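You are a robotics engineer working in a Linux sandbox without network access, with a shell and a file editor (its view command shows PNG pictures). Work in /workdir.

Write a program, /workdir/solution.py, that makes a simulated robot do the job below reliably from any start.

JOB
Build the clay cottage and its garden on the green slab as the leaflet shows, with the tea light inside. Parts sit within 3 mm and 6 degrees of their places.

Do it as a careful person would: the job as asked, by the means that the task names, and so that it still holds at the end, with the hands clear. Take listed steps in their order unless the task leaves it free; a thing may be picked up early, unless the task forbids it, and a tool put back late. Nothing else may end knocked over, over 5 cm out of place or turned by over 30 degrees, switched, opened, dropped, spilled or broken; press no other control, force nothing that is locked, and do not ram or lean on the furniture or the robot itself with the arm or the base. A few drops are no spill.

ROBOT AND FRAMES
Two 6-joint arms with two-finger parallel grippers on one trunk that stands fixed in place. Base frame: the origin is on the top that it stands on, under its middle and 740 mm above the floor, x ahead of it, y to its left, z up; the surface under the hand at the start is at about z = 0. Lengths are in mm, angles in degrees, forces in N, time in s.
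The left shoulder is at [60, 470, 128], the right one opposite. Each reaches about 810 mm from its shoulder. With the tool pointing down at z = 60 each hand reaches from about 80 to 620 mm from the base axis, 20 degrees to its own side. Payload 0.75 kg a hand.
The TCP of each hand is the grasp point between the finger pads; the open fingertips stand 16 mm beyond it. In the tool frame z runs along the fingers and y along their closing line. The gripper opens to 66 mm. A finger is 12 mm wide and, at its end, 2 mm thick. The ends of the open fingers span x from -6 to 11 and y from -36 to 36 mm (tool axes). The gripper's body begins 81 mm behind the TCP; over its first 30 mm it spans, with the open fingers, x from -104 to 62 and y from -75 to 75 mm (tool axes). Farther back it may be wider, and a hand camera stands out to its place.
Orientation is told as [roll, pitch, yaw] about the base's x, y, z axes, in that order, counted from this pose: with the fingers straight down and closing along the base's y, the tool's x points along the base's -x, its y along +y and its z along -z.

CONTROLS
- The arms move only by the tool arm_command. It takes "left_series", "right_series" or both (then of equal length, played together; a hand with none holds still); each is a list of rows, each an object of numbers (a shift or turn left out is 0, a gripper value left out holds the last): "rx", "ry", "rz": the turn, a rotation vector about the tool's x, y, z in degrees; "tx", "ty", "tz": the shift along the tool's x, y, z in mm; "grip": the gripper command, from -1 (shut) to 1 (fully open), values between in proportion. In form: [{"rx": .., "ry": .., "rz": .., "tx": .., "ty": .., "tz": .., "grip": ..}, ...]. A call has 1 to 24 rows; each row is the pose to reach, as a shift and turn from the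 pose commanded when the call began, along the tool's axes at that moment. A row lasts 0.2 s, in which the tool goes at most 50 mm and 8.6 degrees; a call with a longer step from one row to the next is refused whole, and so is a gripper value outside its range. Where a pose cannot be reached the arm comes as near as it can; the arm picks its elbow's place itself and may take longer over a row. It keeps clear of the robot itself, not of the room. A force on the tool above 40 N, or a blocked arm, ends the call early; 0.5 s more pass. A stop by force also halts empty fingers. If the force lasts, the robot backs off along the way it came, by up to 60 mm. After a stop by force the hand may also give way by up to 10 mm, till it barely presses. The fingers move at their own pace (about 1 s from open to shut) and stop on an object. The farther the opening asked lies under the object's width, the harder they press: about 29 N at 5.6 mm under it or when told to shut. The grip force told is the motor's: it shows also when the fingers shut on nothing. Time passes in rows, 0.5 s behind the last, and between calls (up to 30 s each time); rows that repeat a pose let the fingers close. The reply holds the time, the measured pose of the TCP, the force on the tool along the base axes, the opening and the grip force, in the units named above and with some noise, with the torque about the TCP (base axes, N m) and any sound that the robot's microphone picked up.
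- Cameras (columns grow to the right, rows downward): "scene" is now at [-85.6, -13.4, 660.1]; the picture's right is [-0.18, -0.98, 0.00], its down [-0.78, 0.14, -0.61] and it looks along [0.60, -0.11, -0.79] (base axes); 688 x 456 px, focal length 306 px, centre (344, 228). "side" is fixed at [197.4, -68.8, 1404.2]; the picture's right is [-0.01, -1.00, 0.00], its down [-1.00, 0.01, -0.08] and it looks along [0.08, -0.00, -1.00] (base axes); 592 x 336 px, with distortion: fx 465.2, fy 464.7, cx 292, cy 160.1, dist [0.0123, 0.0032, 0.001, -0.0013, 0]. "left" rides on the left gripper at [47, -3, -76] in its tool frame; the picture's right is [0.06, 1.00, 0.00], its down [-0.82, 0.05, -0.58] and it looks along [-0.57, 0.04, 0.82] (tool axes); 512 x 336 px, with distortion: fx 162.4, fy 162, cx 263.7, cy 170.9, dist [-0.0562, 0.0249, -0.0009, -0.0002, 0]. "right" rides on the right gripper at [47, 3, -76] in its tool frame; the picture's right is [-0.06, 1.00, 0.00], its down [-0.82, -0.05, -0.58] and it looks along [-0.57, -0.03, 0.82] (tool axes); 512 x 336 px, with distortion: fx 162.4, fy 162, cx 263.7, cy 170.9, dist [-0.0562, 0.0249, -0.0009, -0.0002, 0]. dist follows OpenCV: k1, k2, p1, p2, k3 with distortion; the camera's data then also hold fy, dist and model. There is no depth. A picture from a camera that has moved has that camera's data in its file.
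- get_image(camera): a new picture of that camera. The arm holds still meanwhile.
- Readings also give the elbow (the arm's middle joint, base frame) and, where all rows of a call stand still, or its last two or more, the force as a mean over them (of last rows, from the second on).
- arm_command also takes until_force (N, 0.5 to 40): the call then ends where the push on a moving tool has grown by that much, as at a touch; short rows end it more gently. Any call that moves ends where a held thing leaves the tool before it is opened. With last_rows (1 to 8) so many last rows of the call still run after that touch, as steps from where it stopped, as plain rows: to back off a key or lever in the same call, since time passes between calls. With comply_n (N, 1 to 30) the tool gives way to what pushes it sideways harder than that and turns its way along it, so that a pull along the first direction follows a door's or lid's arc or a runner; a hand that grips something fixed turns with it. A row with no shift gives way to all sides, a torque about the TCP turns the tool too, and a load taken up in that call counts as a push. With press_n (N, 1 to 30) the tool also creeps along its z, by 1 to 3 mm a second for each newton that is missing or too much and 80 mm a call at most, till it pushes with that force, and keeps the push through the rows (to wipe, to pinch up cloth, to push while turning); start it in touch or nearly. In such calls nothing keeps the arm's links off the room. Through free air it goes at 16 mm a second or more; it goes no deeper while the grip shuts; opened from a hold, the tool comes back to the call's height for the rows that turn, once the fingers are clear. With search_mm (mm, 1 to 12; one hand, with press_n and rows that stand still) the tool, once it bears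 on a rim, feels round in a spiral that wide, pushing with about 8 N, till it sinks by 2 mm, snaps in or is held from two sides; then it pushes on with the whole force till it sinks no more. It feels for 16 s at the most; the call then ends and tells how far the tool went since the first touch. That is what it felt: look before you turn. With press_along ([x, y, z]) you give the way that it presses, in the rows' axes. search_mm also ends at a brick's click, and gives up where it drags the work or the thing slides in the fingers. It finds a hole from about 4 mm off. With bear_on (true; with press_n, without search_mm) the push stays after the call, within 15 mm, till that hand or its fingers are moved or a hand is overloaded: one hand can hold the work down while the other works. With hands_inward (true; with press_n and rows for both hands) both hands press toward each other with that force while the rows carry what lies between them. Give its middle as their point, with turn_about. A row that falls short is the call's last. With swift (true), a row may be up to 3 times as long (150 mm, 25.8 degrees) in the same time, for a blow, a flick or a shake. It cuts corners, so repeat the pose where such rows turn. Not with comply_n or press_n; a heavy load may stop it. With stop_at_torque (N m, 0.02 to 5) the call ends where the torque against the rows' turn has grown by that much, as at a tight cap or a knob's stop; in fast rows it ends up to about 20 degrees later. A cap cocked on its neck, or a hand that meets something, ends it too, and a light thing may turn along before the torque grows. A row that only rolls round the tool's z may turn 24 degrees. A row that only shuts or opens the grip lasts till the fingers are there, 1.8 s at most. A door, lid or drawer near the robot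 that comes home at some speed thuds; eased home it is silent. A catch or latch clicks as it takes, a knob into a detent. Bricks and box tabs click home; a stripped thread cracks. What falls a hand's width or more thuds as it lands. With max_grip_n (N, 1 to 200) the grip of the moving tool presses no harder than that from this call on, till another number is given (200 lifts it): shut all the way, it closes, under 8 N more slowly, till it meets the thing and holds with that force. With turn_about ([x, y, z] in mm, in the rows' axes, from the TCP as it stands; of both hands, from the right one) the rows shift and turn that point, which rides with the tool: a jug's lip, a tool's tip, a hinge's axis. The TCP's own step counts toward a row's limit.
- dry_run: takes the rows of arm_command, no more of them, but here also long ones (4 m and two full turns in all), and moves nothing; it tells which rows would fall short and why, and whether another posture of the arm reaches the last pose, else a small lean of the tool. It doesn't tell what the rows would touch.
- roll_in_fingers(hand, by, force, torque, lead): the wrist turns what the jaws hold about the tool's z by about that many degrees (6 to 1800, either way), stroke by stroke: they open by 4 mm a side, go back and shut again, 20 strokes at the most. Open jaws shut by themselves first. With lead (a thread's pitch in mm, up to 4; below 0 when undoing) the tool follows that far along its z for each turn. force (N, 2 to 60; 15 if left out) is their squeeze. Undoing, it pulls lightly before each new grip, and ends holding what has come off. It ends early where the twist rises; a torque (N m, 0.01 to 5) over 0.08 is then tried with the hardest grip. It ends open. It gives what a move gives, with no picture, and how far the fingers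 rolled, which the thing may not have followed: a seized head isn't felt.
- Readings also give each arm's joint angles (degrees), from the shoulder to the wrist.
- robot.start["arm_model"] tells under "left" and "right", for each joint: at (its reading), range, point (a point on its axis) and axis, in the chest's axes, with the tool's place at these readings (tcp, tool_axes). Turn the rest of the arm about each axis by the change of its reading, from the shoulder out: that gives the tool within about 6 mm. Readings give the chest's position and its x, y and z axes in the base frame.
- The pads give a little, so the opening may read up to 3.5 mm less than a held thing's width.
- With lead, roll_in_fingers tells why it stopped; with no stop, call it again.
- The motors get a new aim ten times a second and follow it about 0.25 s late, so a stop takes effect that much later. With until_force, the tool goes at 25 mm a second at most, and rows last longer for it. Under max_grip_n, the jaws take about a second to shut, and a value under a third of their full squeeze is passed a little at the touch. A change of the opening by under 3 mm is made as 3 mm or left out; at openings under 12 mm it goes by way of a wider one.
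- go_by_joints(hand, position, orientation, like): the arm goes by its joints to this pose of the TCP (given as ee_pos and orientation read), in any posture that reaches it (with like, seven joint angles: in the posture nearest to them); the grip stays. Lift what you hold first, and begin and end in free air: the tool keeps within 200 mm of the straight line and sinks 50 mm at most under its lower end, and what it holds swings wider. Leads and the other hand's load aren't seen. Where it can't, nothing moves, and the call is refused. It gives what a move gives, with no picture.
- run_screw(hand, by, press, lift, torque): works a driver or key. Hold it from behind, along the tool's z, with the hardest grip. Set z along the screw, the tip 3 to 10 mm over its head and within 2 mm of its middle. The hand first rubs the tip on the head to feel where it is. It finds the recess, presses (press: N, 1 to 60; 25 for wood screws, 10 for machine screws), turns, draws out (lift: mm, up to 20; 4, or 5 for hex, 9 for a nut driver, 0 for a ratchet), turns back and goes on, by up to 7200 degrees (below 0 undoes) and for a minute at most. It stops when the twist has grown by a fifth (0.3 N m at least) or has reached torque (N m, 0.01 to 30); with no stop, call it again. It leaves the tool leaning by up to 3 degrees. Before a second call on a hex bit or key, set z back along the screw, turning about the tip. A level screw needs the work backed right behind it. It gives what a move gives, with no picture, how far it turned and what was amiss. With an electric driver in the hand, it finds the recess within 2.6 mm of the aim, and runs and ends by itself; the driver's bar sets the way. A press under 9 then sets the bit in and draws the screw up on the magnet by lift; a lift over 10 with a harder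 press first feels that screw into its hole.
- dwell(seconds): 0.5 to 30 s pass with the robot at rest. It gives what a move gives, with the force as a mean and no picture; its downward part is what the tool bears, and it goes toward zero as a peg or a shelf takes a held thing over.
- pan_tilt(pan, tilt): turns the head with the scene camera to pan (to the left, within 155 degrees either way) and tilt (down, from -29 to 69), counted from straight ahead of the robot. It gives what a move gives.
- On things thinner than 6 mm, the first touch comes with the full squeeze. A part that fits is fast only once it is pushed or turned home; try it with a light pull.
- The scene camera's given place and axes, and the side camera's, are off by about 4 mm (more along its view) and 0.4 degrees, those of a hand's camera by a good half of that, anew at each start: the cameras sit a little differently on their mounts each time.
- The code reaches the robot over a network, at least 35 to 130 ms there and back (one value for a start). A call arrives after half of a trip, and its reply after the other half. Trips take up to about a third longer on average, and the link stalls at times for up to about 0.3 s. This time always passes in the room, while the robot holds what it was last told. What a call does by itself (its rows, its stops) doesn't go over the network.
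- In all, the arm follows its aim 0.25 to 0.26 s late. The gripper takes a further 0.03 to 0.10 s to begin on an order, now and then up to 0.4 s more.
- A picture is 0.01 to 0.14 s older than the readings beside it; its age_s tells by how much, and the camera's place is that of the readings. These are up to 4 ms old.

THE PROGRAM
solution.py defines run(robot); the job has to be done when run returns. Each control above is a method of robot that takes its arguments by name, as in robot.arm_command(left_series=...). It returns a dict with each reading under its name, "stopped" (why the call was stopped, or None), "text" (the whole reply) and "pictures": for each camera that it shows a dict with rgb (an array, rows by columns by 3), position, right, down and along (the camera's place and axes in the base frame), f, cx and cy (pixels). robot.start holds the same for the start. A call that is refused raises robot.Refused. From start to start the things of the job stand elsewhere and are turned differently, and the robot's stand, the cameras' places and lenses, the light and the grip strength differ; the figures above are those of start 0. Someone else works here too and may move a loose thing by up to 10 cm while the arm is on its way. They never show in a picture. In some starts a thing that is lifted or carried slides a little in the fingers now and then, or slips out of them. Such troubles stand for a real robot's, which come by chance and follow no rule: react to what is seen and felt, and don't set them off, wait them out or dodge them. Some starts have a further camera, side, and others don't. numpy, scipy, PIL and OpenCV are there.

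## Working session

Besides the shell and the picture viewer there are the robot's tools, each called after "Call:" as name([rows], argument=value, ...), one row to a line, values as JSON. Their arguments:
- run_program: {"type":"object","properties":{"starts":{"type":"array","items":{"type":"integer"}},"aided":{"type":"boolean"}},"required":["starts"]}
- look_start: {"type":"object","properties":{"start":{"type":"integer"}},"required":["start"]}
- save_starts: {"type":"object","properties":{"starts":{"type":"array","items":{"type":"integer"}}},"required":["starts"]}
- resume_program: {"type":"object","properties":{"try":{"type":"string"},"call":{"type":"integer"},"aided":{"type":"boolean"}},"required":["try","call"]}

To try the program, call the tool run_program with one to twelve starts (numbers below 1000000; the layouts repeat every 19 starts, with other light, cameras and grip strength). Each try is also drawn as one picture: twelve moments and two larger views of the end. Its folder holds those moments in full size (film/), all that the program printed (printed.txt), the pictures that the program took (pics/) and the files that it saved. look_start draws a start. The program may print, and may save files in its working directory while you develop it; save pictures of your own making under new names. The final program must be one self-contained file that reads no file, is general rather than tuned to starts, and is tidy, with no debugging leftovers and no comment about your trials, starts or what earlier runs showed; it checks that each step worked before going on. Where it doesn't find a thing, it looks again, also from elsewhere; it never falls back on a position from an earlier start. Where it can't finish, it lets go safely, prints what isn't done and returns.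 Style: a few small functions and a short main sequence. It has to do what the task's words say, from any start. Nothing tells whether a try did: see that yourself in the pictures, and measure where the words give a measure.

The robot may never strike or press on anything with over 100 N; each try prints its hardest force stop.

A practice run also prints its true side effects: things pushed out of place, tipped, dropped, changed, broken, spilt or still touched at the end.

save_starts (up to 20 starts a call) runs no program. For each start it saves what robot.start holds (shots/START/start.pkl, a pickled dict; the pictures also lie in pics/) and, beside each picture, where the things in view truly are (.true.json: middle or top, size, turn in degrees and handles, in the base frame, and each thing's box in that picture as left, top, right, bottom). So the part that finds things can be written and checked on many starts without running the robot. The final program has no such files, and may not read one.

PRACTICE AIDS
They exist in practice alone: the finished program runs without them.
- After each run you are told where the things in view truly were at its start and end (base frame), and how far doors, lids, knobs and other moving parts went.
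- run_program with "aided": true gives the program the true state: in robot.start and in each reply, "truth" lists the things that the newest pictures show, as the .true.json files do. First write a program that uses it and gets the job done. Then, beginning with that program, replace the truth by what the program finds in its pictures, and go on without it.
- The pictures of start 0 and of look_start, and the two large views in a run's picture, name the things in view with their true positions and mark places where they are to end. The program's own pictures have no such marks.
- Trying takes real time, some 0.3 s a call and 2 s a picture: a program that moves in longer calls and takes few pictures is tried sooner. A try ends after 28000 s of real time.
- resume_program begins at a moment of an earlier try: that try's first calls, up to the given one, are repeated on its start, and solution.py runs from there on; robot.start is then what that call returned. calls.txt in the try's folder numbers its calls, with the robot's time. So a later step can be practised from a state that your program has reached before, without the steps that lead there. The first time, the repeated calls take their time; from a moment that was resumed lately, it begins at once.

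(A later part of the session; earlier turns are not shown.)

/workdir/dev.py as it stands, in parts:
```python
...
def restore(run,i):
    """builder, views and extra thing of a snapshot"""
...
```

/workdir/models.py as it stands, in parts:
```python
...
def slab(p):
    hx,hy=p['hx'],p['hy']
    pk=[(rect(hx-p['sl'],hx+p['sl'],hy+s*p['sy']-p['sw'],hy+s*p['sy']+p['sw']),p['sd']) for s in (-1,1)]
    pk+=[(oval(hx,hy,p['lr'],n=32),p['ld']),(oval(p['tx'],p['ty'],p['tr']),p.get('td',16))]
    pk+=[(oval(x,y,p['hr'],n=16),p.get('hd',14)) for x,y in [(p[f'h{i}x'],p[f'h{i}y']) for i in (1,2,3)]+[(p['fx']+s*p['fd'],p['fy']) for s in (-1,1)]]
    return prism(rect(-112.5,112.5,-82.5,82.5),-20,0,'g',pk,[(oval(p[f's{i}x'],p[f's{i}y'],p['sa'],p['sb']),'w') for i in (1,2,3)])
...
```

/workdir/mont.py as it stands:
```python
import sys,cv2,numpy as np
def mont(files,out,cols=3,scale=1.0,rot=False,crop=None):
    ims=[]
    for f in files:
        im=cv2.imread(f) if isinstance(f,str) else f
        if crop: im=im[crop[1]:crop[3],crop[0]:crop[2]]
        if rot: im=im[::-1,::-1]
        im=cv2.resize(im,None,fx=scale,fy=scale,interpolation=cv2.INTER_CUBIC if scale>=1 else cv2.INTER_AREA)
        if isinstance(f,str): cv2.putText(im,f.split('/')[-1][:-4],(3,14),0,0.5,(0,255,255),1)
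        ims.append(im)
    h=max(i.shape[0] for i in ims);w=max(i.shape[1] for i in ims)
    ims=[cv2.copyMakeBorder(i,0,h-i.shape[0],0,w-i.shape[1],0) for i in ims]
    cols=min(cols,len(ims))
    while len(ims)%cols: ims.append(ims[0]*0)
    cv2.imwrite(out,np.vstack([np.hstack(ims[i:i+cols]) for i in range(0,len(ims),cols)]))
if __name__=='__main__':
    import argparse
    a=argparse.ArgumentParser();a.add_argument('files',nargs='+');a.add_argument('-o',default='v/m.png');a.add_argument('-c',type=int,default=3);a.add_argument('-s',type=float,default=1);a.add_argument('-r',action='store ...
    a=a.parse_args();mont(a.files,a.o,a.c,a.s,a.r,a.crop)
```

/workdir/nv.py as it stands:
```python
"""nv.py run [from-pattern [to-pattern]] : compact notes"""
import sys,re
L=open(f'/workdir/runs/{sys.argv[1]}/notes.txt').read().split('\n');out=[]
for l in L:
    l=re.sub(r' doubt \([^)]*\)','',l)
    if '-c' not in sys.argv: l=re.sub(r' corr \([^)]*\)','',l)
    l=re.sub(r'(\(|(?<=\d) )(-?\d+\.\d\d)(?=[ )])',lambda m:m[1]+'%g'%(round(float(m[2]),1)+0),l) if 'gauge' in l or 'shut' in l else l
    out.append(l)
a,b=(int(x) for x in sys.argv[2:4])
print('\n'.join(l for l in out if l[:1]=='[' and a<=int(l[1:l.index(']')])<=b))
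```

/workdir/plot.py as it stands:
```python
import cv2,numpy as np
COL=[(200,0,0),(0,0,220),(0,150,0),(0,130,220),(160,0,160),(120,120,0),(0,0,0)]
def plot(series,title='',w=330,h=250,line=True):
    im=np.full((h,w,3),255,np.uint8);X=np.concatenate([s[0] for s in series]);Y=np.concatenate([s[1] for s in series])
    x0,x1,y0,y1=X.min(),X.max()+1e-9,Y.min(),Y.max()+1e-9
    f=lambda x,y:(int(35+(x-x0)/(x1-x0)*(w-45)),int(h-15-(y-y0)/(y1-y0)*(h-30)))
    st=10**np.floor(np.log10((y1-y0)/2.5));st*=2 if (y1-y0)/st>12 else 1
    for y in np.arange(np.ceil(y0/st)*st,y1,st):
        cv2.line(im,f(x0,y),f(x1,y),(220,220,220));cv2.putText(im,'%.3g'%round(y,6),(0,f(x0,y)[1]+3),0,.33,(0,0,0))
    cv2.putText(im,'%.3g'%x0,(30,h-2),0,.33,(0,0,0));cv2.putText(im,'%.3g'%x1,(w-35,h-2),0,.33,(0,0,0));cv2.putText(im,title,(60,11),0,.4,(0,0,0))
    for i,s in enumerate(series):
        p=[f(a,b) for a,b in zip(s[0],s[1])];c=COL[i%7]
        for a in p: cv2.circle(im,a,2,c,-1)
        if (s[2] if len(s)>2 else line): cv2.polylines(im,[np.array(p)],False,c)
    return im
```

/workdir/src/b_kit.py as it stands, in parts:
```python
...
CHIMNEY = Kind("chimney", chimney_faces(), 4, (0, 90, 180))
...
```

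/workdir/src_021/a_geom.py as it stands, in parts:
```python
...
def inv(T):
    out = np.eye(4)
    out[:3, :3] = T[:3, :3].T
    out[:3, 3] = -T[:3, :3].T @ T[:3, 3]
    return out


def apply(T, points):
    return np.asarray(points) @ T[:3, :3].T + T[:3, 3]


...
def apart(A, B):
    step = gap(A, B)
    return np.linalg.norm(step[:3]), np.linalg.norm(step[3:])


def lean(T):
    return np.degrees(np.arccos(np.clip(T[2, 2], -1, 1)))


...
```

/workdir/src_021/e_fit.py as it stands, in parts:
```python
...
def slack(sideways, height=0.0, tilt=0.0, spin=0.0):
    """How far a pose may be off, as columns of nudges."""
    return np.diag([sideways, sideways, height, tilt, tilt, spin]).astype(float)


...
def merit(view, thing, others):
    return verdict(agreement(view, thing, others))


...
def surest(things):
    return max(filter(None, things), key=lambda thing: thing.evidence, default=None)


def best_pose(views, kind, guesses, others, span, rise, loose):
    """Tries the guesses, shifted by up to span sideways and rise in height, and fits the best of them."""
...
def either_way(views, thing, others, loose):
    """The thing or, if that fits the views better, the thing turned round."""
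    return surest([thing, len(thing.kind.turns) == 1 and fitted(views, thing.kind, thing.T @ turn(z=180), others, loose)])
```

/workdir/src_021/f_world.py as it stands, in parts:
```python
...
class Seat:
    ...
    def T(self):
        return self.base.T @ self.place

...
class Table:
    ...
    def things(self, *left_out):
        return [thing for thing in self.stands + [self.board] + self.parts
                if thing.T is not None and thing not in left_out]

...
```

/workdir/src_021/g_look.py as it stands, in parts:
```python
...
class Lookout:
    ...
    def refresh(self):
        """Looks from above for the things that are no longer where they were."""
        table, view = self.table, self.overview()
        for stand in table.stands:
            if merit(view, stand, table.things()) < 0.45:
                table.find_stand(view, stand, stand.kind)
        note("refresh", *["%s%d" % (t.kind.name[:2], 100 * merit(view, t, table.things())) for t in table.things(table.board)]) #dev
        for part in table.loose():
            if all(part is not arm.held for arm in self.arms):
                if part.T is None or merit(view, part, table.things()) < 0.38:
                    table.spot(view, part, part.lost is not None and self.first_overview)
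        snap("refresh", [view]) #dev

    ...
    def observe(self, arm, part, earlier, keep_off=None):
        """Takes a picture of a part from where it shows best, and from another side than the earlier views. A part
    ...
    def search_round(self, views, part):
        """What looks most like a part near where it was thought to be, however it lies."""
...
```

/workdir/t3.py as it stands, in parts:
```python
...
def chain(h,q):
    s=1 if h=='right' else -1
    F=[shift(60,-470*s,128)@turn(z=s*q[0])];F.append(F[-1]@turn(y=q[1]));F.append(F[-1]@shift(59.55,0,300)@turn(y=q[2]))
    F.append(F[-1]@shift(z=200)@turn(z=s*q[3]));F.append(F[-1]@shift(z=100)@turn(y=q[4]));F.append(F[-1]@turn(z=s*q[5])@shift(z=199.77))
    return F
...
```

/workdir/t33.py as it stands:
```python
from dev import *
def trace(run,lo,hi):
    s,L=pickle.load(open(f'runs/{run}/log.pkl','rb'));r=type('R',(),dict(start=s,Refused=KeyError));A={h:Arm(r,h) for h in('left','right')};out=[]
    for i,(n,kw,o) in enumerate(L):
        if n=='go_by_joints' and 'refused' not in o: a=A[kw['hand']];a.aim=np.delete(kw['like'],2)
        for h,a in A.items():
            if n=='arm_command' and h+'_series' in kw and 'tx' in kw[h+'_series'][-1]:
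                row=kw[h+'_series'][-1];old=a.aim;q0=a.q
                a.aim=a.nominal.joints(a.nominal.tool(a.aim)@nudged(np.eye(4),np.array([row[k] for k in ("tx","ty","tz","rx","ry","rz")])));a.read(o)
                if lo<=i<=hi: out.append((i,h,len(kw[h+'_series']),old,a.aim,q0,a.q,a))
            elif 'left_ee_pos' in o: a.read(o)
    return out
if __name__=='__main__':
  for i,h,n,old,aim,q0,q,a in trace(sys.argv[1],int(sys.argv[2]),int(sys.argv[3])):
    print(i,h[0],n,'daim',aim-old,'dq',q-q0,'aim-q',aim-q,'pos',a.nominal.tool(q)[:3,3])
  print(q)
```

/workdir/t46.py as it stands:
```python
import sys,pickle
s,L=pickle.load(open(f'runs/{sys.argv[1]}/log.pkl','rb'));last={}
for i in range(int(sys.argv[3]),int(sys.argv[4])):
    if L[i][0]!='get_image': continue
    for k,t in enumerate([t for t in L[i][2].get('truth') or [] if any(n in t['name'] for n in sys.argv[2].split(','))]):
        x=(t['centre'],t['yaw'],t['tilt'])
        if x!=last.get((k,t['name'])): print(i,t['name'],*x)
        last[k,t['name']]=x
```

View /workdir/v/m.png

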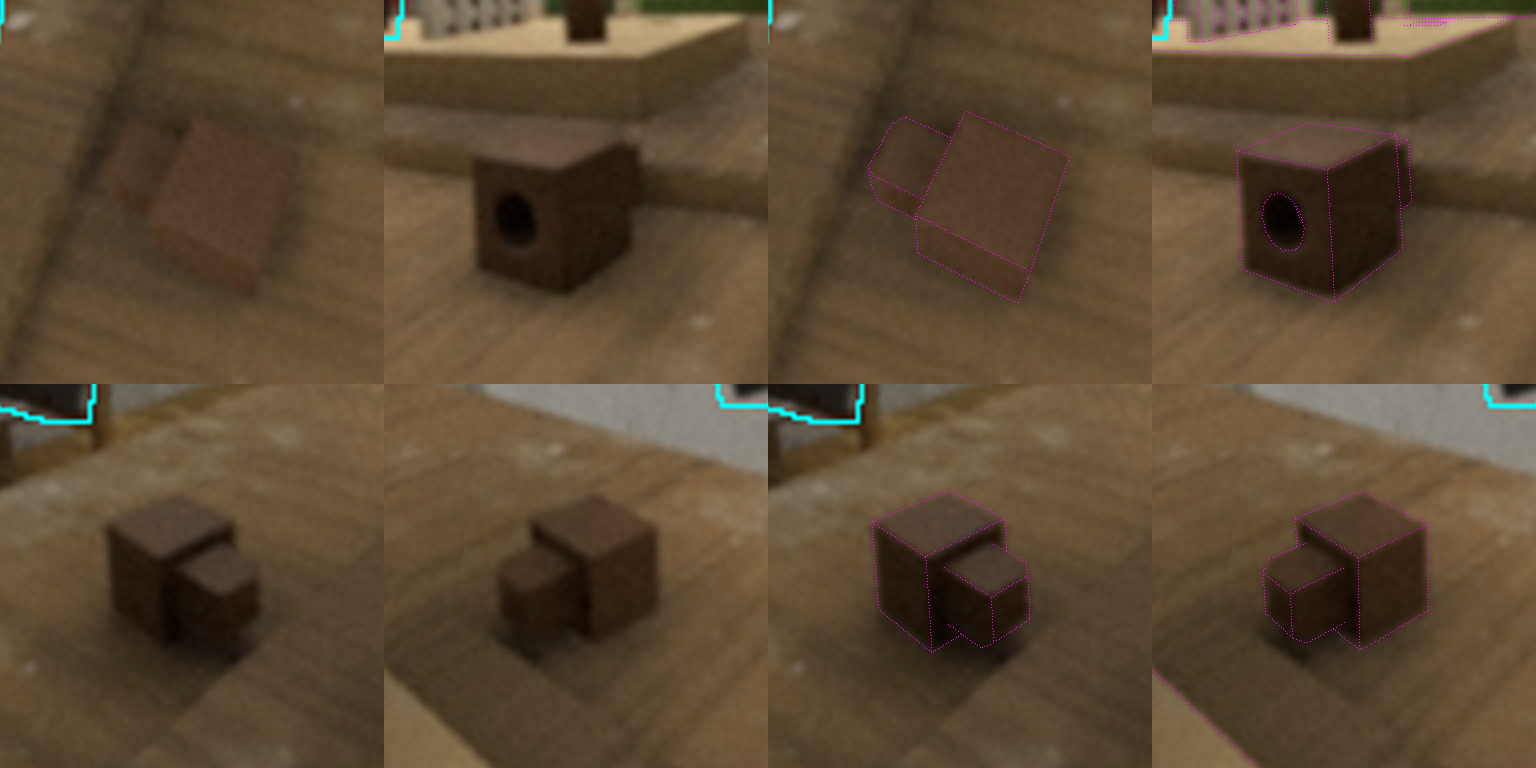

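```bash
cd /workdir && python nv.py 021_start119 668 700 | cut -c1-420; python t33.py 021_start119 676 682 | cut -c1-220; grep -n "FILL roof" runs/021_start122/notes.txt
```

```text
[673] locate toadstool (155.5 -348.3 18) 1.75 0.58 from (154.4 -346.9 26.6) #120
[673] route right 15 (0 0 26) seat
[679] recheck (-0.6 -1.7 0 -0.6 1.5 0) 0.74 #121
[679] TEXT None | right hand out of reach, approached as far as the arm can: row 5 (row 5: the arm would meet the robot's body; short by 6.0 mm and 0.0 degrees)
[680] TROUBLE the right arm didn't get there (out of reach)
[687] refresh sl93 ra95 bl93 ba45 do26 ga49 ga55 do29 ro84 tr38 fe63 cr72 te45 ch33 to55 to55 to61 #122
[687] ==== FILL toadstool
[694] locate toadstool (155.9 -348.4 18) 1.85 0.53 from (155.3 -349.8 18) #123
[694] route right 30 (0 0 26) seat
[700] recheck (-1 -1.5 0.6 -0.2 1.7 0) 0.73 #124
676 r 22 daim [ -30.61  -10.1    -3.47   19.26   -1.45 -146.39] dq [ -30.58  -10.34   -3.34   19.1    -1.33 -146.23] aim-q [-0.3  -0.69 -0.85  0.31 -0.04 -0.54] pos [ 168.9 -353.1  129. ]
677 r 6 daim [  0.18   3.51  10.01   2.84 -13.6  -12.67] dq [ -0.47   2.9    9.08   2.96 -13.56 -13.39] aim-q [ 0.35 -0.09  0.08  0.19 -0.08  0.19] pos [ 159.3 -351.4   75.7]
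679 r 8 daim [ 1.07  5.68  4.4   1.5  -8.49 -1.46] dq [ 0.98  3.08  2.84  0.89 -5.13 -0.55] aim-q [ 0.44  2.52  1.64  0.81 -3.44 -0.73] pos [ 153.1 -350.9   53.8]
681 r 7 daim [-1.81 -5.06 -5.91 -1.51  9.9   0.69] dq [-1.76 -3.78 -5.23 -0.94  9.21  0.05] aim-q [ 0.18  1.27  0.93  0.29 -2.79 -0.21] pos [ 161.  -351.6   89.8]
682 r 22 daim [-22.58   0.78 -24.17  -6.57   6.95  96.4 ] dq [-22.56   1.59 -24.85  -6.01   6.47  95.57] aim-q [ 0.17  0.47  1.61 -0.27 -2.31  0.61] pos [ 302.5 -391.2  197.9]
[ 15.56 -20.6  116.82   3.15  81.97 -45.76]
165:[349] ==== FILL roof
175:[372] ==== FILL roof
```

```bash
cd /workdir && python nv.py 021_start122 349 480 | cut -c1-200; python t46.py 021_start122 roof,slab,chimney 340 900 | head -40; grep review runs/021_start122/notes.txt | cut -c1-150; python ev.py 021_start122
```

```text
[349] refresh sl90 ra89 bl86 ba68 do78 ga70 ga58 do61 ro82 tr67 fe62 cr87 te69 ch63 to63 to61 to56 #57
[349] ==== FILL roof
[356] locate roof (456.6 -214.2 41.1) 0.07 0.51 from (457.1 -214.6 41) #58
[356] route right 15 (0 0 53) seat
[362] recheck (0.07 0.54 0.26 0.23 0 0.05) 0.64 #59
[364] at grasp (0.26 -0.21 0.21 0.04 0.11 0.08)
[365] shut 21.70 (0.1 0.1 -0.3 0 0.1 0)
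[365] TEXT stopped in row 8 (right hand): the held thing left the tool; the commanded pose is now the measured one | stopped in row 8 (right hand): the held thing left the tool; the commanded pose is 
[366] TROUBLE the right arm didn't get there (stopped in row 8 (right hand): the held thing left the tool; the commanded pose is now the measured one)
[372] refresh sl90 ra89 bl86 ba68 do78 ga70 ga58 do60 tr67 fe62 cr88 te69 ch57 to63 to61 to56
[372] spot roof None None None (-60.2 -3.3 -27.5) #60
[372] ==== FILL roof
[379] locate roof (457.2 -213.3 41.1) 0.14 0.49 from (457.7 -212.9 41.5) #61
[379] route right 30 (0 0 53) seat
[385] recheck (0.38 0.71 0.24 0.17 -0.05 -0.05) 0.61 #62
[387] at grasp (0.79 0.47 -0.32 0.1 0.35 -0.07)
[388] shut 21.70 (-0.1 0.3 -0.5 -0.1 0.2 0.1)
[395] stand merit (0.23 0.92) (-0.54 -0.06 -0.08)
[395] gauge slip (-0.3 0.7 1.6 0 -0.1 0) merit 0.48 off (1.5 -0.8 51.7 0.1 0 0.2) #63
[396] over gate 40
[398] stand merit (0.45 0.92) (-0.1 0.05 -0.01)
[398] gauge slip (-0.5 -0.1 -1.2 0 -0.3 0) merit 0.53 off (1 -0.1 45.8 0.1 -0.2 0.3) #64
[399] at (-0.7 -1.3 37.5)
[402] stand merit (0.45 0.89) (-0.06 0.07 0.01)
[402] gauge slip (0 -0.1 0.2 0 0 0) merit 0.52 off (1.9 -0.8 33.9 0 0 0.1) #65
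[402] at (1.9 -0.8 33.9)
[403] over gate 6
[405] stand merit (0.93 0.89) (0.36 0.01 0.06)
[405] gauge slip (0 0.1 0.2 0 0.1 0) merit 0.52 off (1 -0.1 9.7 0.2 0.3 0) #66
[406] at (0.22 0.27 -0.04)
[408] stand merit (0.89 0.89) (0.08 -0.02 -0.01)
[408] gauge slip (0.1 0 0.1 0 -0.1 0) merit 0.49 off (1.3 -0.4 -0.3 0.2 -0.1 0.2) #67
[408] at (1.2 -0.6 -0.2)
[408] drift (0 1.3 0)
[411] stand merit (0.92 0.91) (-0.15 0 0.04)
[411] gauge slip (-0.1 0 -0.2 0 0 0) merit 0.51 off (0.9 -0.5 -0.4 0.2 0.1 0.2) #68
[415] inspect 0.61 (0.87 -0.66 -0.58 0.15 -0.12 0.3) #69
[421] refresh sl92 ra89 bl86 ba32 do45 ga49 ga53 do45 ro80 tr68 fe61 cr88 te45 ch68 to63 to61 to56 #70
[421] ==== FILL chimney
[428] locate chimney (510.4 -300.6 25.5) 1.33 0.46 from (510.7 -301.2 25) #71
[428] route right 15 (0 0 22) seat
[433] recheck (-0.1 -0.17 -0.42 0.04 -0.23 0.63) 0.55 #72
[436] at grasp (0.44 0.12 0.27 0.08 0.03 0.13)
[437] shut 19.30 (0.8 0.2 0 0.1 0.1 0.1)
[444] stand merit (0.9 0.85) (0.04 -0.18 -0.01)
[444] gauge slip (-0.1 1.2 -0.1 0 -0.6 0) merit 0.50 off (1.5 1 30.4 0 -1.2 -0.2) #73
[445] over gate 12
[447] stand merit (0.89 0.84) (0.15 0.11 0)
[447] gauge slip (0.2 -0.2 -0.7 0 0.1 0) merit 0.51 off (0.2 -1.4 15.7 0.3 0.3 0.1) #74
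[448] at (0.1 -0.2 12.1)
[450] stand merit (0.89 0.85) (-0.01 0 0)
[450] gauge slip (-0.1 0.1 0.1 0 -0.1 0) merit 0.48 off (1 -1.3 11.8 -0.2 -0.3 0.2) #75
[450] at (0.8 -1.2 11.8)
[451] over gate 12
[453] stand merit (0.9 0.84) (0.01 0.13 -0.01)
[453] gauge slip (0.2 -0.1 0.1 0 0.5 0) merit 0.54 off (0 -1.8 16.1 0 0.7 -0.2) #76
[454] at (0.7 0.4 10.9)
[456] stand merit (0.9 0.86) (-0.03 -0.4 0)
[456] gauge slip (0 0.1 -0.3 0 -0.2 0) merit 0.53 off (0.7 -0.1 10.6 -0.1 -0.3 0.4) #77
[456] at (0.6 -0.1 10.7)
[457] over gate 12
[459] stand merit (0.91 0.85) (0.04 0.4 -0.01)
[459] gauge slip (-0.3 -0.1 0.1 0 -0.4 0) merit 0.52 off (1.4 -1.1 15.6 0.1 -0.3 0.2) #78
[460] at (0 -0.7 12.3)
[463] stand merit (0.9 0.9) (-0.23 -0.04 -0.04)
[463] gauge slip (0.7 0.1 -0.2 0 0.8 0) merit 0.63 off (0 0.5 4.6 0.2 1.3 0.2) #79
[463] at (0.5 0.4 4.8)
[466] stand merit (0.89 0.92) (0.05 -0.01 0.02)
[466] gauge slip (-0.4 -0.1 -0.1 0 -0.5 0) merit 0.60 off (0.4 0.3 3.4 0.1 0.5 0.2) #80
[466] at (0.5 0.3 3.5)
[469] stand merit (0.89 0.93) (0.03 -0.12 -0.01)
[469] gauge slip (0.1 0.1 0.1 0 0.3 0) merit 0.54 off (0.3 0.4 1.5 -0.1 0.3 0.2) #81
[469] at (0.4 0.4 1.6)
[472] stand merit (0.88 0.93) (0.15 -0.07 0)
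[472] gauge slip (-0.2 -0.1 0.1 0 -0.2 0) merit 0.60 off (0.6 0.3 0.4 -0.1 -0.4 0) #82
[472] at (0.41 0.34 0.43)
[472] drift (0 3.1 0)
[475] stand merit (0.9 0.91) (0.06 0.35 0)
[475] gauge slip (0.1 0 0 0 0.3 0) merit 0.59 off (-0.3 0.4 0.2 0.1 0.5 0.2) #83
[475] drift (0 2.5 0)
[478] stand merit (0.9 0.91) (-0.02 0.62 0.01)
[478] gauge slip (0.6 0 -0.1 0 1 0) merit 0.60 off (-1 0.4 0.2 0.1 1.6 0.4) #84
340 green clay garden slab [418.0, -24.0, 19.0] 90.0 0
340 red clay roof [456.0, -210.0, 41.0] -90.0 0
340 square clay chimney [510.0, -297.0, 25.0] -58.0 0
371 red clay roof [457.0, -209.0, 41.0] -90.0 0
391 red clay roof [400.0, -52.0, 156.0] 90.0 0
394 red clay roof [400.0, -52.0, 155.0] 90.0 0
396 red clay roof [400.0, -53.0, 149.0] 90.0 0
400 red clay roof [400.0, -52.0, 137.0] 90.0 0
403 red clay roof [400.0, -53.0, 113.0] 90.0 0
406 red clay roof [400.0, -52.0, 103.0] 90.0 0
409 red clay roof [400.0, -53.0, 103.0] 90.0 0
439 square clay chimney [400.0, -26.0, 169.0] -1.0 2
443 square clay chimney [399.0, -26.0, 168.0] 0.0 1
445 square clay chimney [402.0, -27.0, 154.0] 0.0 1
448 square clay chimney [402.0, -26.0, 151.0] 0.0 2
451 square clay chimney [402.0, -27.0, 155.0] 0.0 2
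454 red clay roof [401.0, -52.0, 103.0] 90.0 0
454 square clay chimney [401.0, -25.0, 149.0] 0.0 2
457 square clay chimney [402.0, -25.0, 154.0] 0.0 1
461 square clay chimney [401.0, -25.0, 143.0] 0.0 1
464 red clay roof [401.0, -51.0, 103.0] 90.0 0
464 square clay chimney [401.0, -25.0, 142.0] 0.0 1
467 square clay chimney [402.0, -24.0, 140.0] 0.0 1
470 red clay roof [401.0, -50.0, 103.0] 90.0 1
470 square clay chimney [401.0, -23.0, 139.0] 0.0 1
473 red clay roof [401.0, -51.0, 103.0] 90.0 0
473 square clay chimney [401.0, -25.0, 139.0] 0.0 1
476 red clay roof [401.0, -53.0, 103.0] 90.0 0
476 square clay chimney [401.0, -27.0, 139.0] 0.0 1
480 square clay chimney [401.0, -27.0, 139.0] 0.0 0
744 red clay roof [401.0, -52.0, 103.0] 90.0 0
[781] review roof (1.2 -1 -0.4 -0.1 0.2 0)
[781] review chimney (-0.53 -0.06 0.03 -0.49 0.02 0.03) 199.66 (0.65 0.56 0.65 0.61 0.66 0.63)
[781] review crown (-0.04 0.82 -0.51 0 0 0) 143.40 (0.84 0.66 0.58 0.86 0.8 0.65)
[781] review fence (0.22 -0.24 -0.02 -0.86 -0.18 -0.25) 229.39 (0.63 0.63 0.6 0.45 0.45 0.52)
[781] review toadstool (0 -0.3 -1.1 -1.2 0 0) 40.76 (0.8 0.79 0.62 0.45 0.45 0.45)
[781] review toadstool (0.55 -0.03 -0.03 0.32 -0.74 0) 42.37 (0.78 0.78 0.6 0.62 0.45 0.45)
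[781] review toadstool (0.7 -0.4 -0.7 -0.2 -1.4 0) 35.41 (0.72 0.73 0.45 0.45 0.71 0.45) #136
021_start122 do:1.0/0 te:1.0/0 do:1.0/0 ba:1.0/0 ga:1.1/2 ga:1.1/1 ro:2.2/0 ch:1.4/0 tr:1.0/0 cr:1.0/0 fe:1.0/0 to:1.2/0 to:1.6/0 to:1.6/0 | slab moved [0. 0.] 0.0 calls 781Traceback (most recent call last):
  File "/workdir/t46.py", line 4, in <module>
    if L[i][0]!='get_image': continue
       ~^^^
IndexError: list index out of range
```

```bash
cd /workdir && python rep.py <<'EOF'
<<<< src/g_look.py
        """Measures a resting part from two sides with the nearer hand's camera."""
...
        best = either_way(views, best, others, slack(3, 3, 3, 4))
====
        """Measures a resting part with the nearer hand's camera: from two sides, or from three if it shows faintly."""
        arm = min(self.arms, key=lambda arm: apart(arm.chain.stand, part.T)[0])
        kind, others, views = part.kind, self.table.things(part), [self.observe(arm, part, [])]
        for _ in range(2):
            views.append(self.observe(arm, part, views))
            best = best_pose(views, kind, [part.T], others, 8, 5, slack(3, 3, 3, 4))
            if best.merit < 0.5 or lean(best.T) > 4 or part.lost is not None:
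                best = surest([best, self.search_round(views, part)])
            best = either_way(views, best, others, slack(3, 3, 3, 4))
            if not 0.3 < best.merit < 0.44:
                break
>>>>
<<<< src/e_fit.py
    """A thing fitted from this pose, with the evidence for it and, as merit, how well the worst view agrees."""
====
    """A thing fitted from this pose, with the evidence for it and, as merit, how well two views at least agree."""
>>>>
<<<< src/e_fit.py
    thing.merit = min(map(verdict, marks))
====
    thing.merit = min(sorted(map(verdict, marks))[-2:])
>>>>
EOF
cat > t57.py <<'EOF'
from dev import *
B,V,x=restore('021_start129',69);_,V2,_=restore('021_start129',77)
p=[p for p in B.table.parts if p.kind is CHIMNEY][0];o=B.table.things(p)
for v in V2:
    b=best_pose(V+[v],CHIMNEY,[p.T],o,8,5,slack(3,3,3,4));print(b.middle,b.merit,b.evidence)
EOF
python t57.py; cat runs/02[01]*/notes.txt runs/01[789]*/notes.txt | grep "\] locate" | sed 's/.*locate \([a-z ]*\) (.*) \([0-9.]*\) \([0-9.]*\) from.*/\1 \3/' | awk '{k=$1; v=$NF; a[k]=a[k]" "v} END{for(k in a) print k, a[k]}' | python -c "
import sys,numpy as np
for l in sys.stdin:
    w=l.split();v=np.sort([float(x) for x in w[1:]]);print(w[0],len(v),v[:14],np.median(v))"
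```

```text
[ 435.75 -468.75   10.49] 0.5527495332063865 54.82153972396385
[ 435.89 -468.87   10.29] 0.5268859104610562 57.13500234442149
crown 37 [0.12 0.5  0.52 0.54 0.56 0.58 0.58 0.6  0.6  0.61 0.62 0.62 0.62 0.63] 0.65
gable 52 [0.6  0.63 0.64 0.64 0.64 0.65 0.65 0.66 0.66 0.67 0.67 0.68 0.68 0.69] 0.72
chimney 48 [0.11 0.17 0.22 0.22 0.27 0.28 0.28 0.3  0.31 0.31 0.31 0.33 0.34 0.36] 0.565
fence 29 [0.43 0.43 0.5  0.52 0.53 0.53 0.55 0.55 0.56 0.56 0.56 0.56 0.57 0.57] 0.57
trunk 29 [0.52 0.54 0.55 0.56 0.57 0.57 0.59 0.59 0.59 0.6  0.6  0.61 0.61 0.61] 0.61
back 44 [0.22 0.24 0.26 0.27 0.28 0.3  0.31 0.33 0.36 0.37 0.38 0.4  0.44 0.45] 0.585
roof 28 [0.15 0.3  0.47 0.48 0.48 0.49 0.49 0.5  0.5  0.5  0.51 0.51 0.51 0.51] 0.515
tea 26 [0.57 0.59 0.61 0.62 0.63 0.63 0.63 0.63 0.64 0.64 0.65 0.65 0.65 0.65] 0.65
toadstool 114 [0.53 0.56 0.58 0.61 0.61 0.62 0.62 0.64 0.64 0.64 0.64 0.65 0.65 0.65] 0.71
doorway 35 [0.19 0.26 0.27 0.27 0.27 0.28 0.28 0.28 0.3  0.36 0.44 0.49 0.5  0.52] 0.55
door 41 [0.31 0.35 0.35 0.37 0.38 0.39 0.39 0.39 0.44 0.45 0.54 0.56 0.57 0.57] 0.59
```

```bash
cd /workdir && grep "\] locate chimney" runs/01[789]*/notes.txt runs/02[01]*/notes.txt | sed 's/runs.//; s/.notes.txt//; s/locate chimney//' | awk '$6<0.5' ; grep "\] locate roof" runs/01[789]*/notes.txt runs/02[01]*/notes.txt | sed 's/runs.//; s/.notes.txt//; s/locate roof//' | awk '$6<0.45'
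```

```text
017_start23:[990]  (-15.5 -604.3 46.9) 91.67 0.28 from (15.6 -583.3 10) #157
017_start23:[1000]  (290.3 -596.5 0.6) 178.62 0.36 from (260.5 -565.6 16) #159
017_start23:[1017]  (427.3 -34.3 79.1) 76.42 0.22 from (455.2 6 45) #162
017_start23:[1027]  (268.3 -564.2 14.3) 2.48 0.33 from (263 -558.5 16) #164
017_start23:[1046]  (278.2 -20.9 25.3) 94.46 0.17 from (270.2 -23.9 19) #166
017_start23:[1064]  (352.8 -40.3 51.9) 2.68 0.34 from (342.8 -37.8 45) #168
017_start23:[1083]  (227.1 44.3 20.5) 4.71 0.31 from (223.8 41.3 25) #170
017_start23:[1105]  (239 4 21) 4.85 0.31 from (238.2 7.9 25) #172
017_start23:[1127]  (445.3 -329.1 19.1) 17.66 0.31 from (444.1 -327.2 31) #174
017_start23:[1144]  (82 143.1 11.8) 91.19 0.11 from (74.1 137.2 10) #176
018_start54:[459]  (380.4 -0.9 138.6) 1.33 0.30 from (380.5 -1.1 138.8) #79
018_start54:[550]  (380 -1.7 138.3) 1.26 0.44 from (380.5 0.3 137.7) #82
019_start55:[408]  (565.3 -430.6 10.6) 88.95 0.40 from (565.4 -431 10) #70
021_start120:[422]  (414.2 -422.4 19.5) 12.22 0.28 from (421.5 -452.7 16) #73
021_start122:[428]  (510.4 -300.6 25.5) 1.33 0.46 from (510.7 -301.2 25) #71
021_start129:[402]  (435.8 -468.9 10.8) 91.78 0.38 from (435.9 -468.2 10) #69
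021_start129:[421]  (398.4 -334.6 36) 98.23 0.27 from (401.9 -333.7 31) #71
021_start129:[440]  (439.6 -462.7 13.9) 89.65 0.22 from (437.4 -423.1 25) #73
021_start129:[500]  (343.9 10.2 39) 90.00 0.45 from (340 16.7 139) #75
018_start54:[363]  (456.7 -215.2 42) 0.89 0.30 from (457.6 -215.1 41) #60
021_start126:[378]  (467.8 -222.1 42.2) 0.04 0.15 from (468.5 -222.4 41) #61
```

```bash
cd /workdir && cat > t57.py <<'EOF'
from dev import *
for run,i in (('018_start54',79),('018_start54',60),('019_start55',70),('021_start122',71)):
    B,V,x=restore(run,i)
    p=[p for p in B.table.parts if p.kind is x.kind][0];o=B.table.things(p)
    b=best_pose(V,x.kind,[p.T],o,8,5,slack(3,3,3,4));print(run,b.middle,b.merit,b.evidence,[round(merit(v,b,o),2) for v in V])
EOF
python t57.py; python nv.py 017_start23 960 992 | cut -c1-220
```

```text
018_start54 [380.44  -0.9  138.63] 0.48505299489905984 63.80917408731027 [np.float64(0.49), np.float64(0.73)]
018_start54 [ 456.75 -215.18   42.04] 0.23896255012463272 100.66811247424891 [np.float64(0.74), np.float64(0.24)]
019_start55 [ 565.47 -430.98   10.21] 0.41323623418648225 46.531597229967495 [np.float64(0.41), np.float64(0.69)]
021_start122 [ 510.42 -300.7    25.49] 0.466277074213604 66.27937948155984 [np.float64(0.47), np.float64(0.75)]
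[983] review chimney (-3.2 -0.1 0.1 -0.1 0.1 0.6) 107.51 (0.61 0.61 0.5 0.37 0.5 0.53)
[983] review crown (-1.2 -1.6 -0.4 0 0 0) 129.88 (0.72 0.64 0.76 0.7 0.65 0.76)
[983] review fence (0.11 0.71 -0.25 0.58 0 0.09) 324.64 (0.62 0.67 0.65 0.72 0.64 0.45)
[983] review toadstool (-0.6 0 -1.1 -0.4 0.2 0) 55.62 (0.79 0.53 0.68 0.75 0.66 0.72)
[983] review toadstool (-0.7 1.3 -1 2 0.2 0) 42.31 (0.81 0.73 0.45 0.71 0.6 0.45)
[983] review toadstool (-0.5 0.5 -0.5 -0.2 1.4 0) 27.89 (0.63 0.45 0.45 0.78 0.52 0.49) #155
[984] refresh sl89 ra91 bl89 ba29 do42 ga45 ga42 do45 ro63 tr37 fe53 cr56 te45 ch26 to34 to45 to45
[984] spot chimney (15.6 -583.3 10) 90.00 0.44 (0.5 0.2 0.5 -1.6 3 -11.5) #156
[984] ==== FILL chimney
[990] locate chimney (-15.5 -604.3 46.9) 91.67 0.28 from (15.6 -583.3 10) #157
[990] TROUBLE the chimney is not where it was seen
```

```bash
cd /workdir && python rep.py <<'EOF'
<<<< src/b_kit.py
    def twin(self, T):
====
    def spans(self, point):
        """Whether the point lies over or under the thing."""
        return (abs(apply(inv(self.T), point)) < self.solid.high)[:2].all()

    def twin(self, T):
>>>>
<<<< src/f_world.py
            if (abs(apply(inv(ground.T) @ moved_pose, kind.heart)) < ground.solid.high)[:2].all():
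====
            if ground.spans(apply(moved_pose, kind.heart)):
>>>>
<<<< src/f_world.py
        return max((ground.T[2, 3] for ground in self.stands + [self.board]
                    if (abs(apply(inv(ground.T), point)) < ground.solid.high)[:2].all()), default=0)
====
        return max((ground.T[2, 3] for ground in self.stands + [self.board] if ground.spans(point)), default=0)
>>>>
<<<< src/g_look.py
        """Looks from above for the things that are no longer where they were."""
====
        """Looks from above for the things that are no longer where they were; those on the slab show too little."""
>>>>
<<<< src/g_look.py
                if part.T is None or merit(view, part, table.things()) < 0.38:
====
                if part.T is None or (merit(view, part, table.things()) < 0.38 and not table.slab.spans(part.middle)):
>>>>
EOF
./mk.sh; python -c "
for n in (135,136,137,139,142,144,146,149,150,151): print(n,n%19,end='; ')"
```

```text
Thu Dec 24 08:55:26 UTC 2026
135 2; 136 3; 137 4; 139 6; 142 9; 144 11; 146 13; 149 16; 150 17; 151 18; 
```

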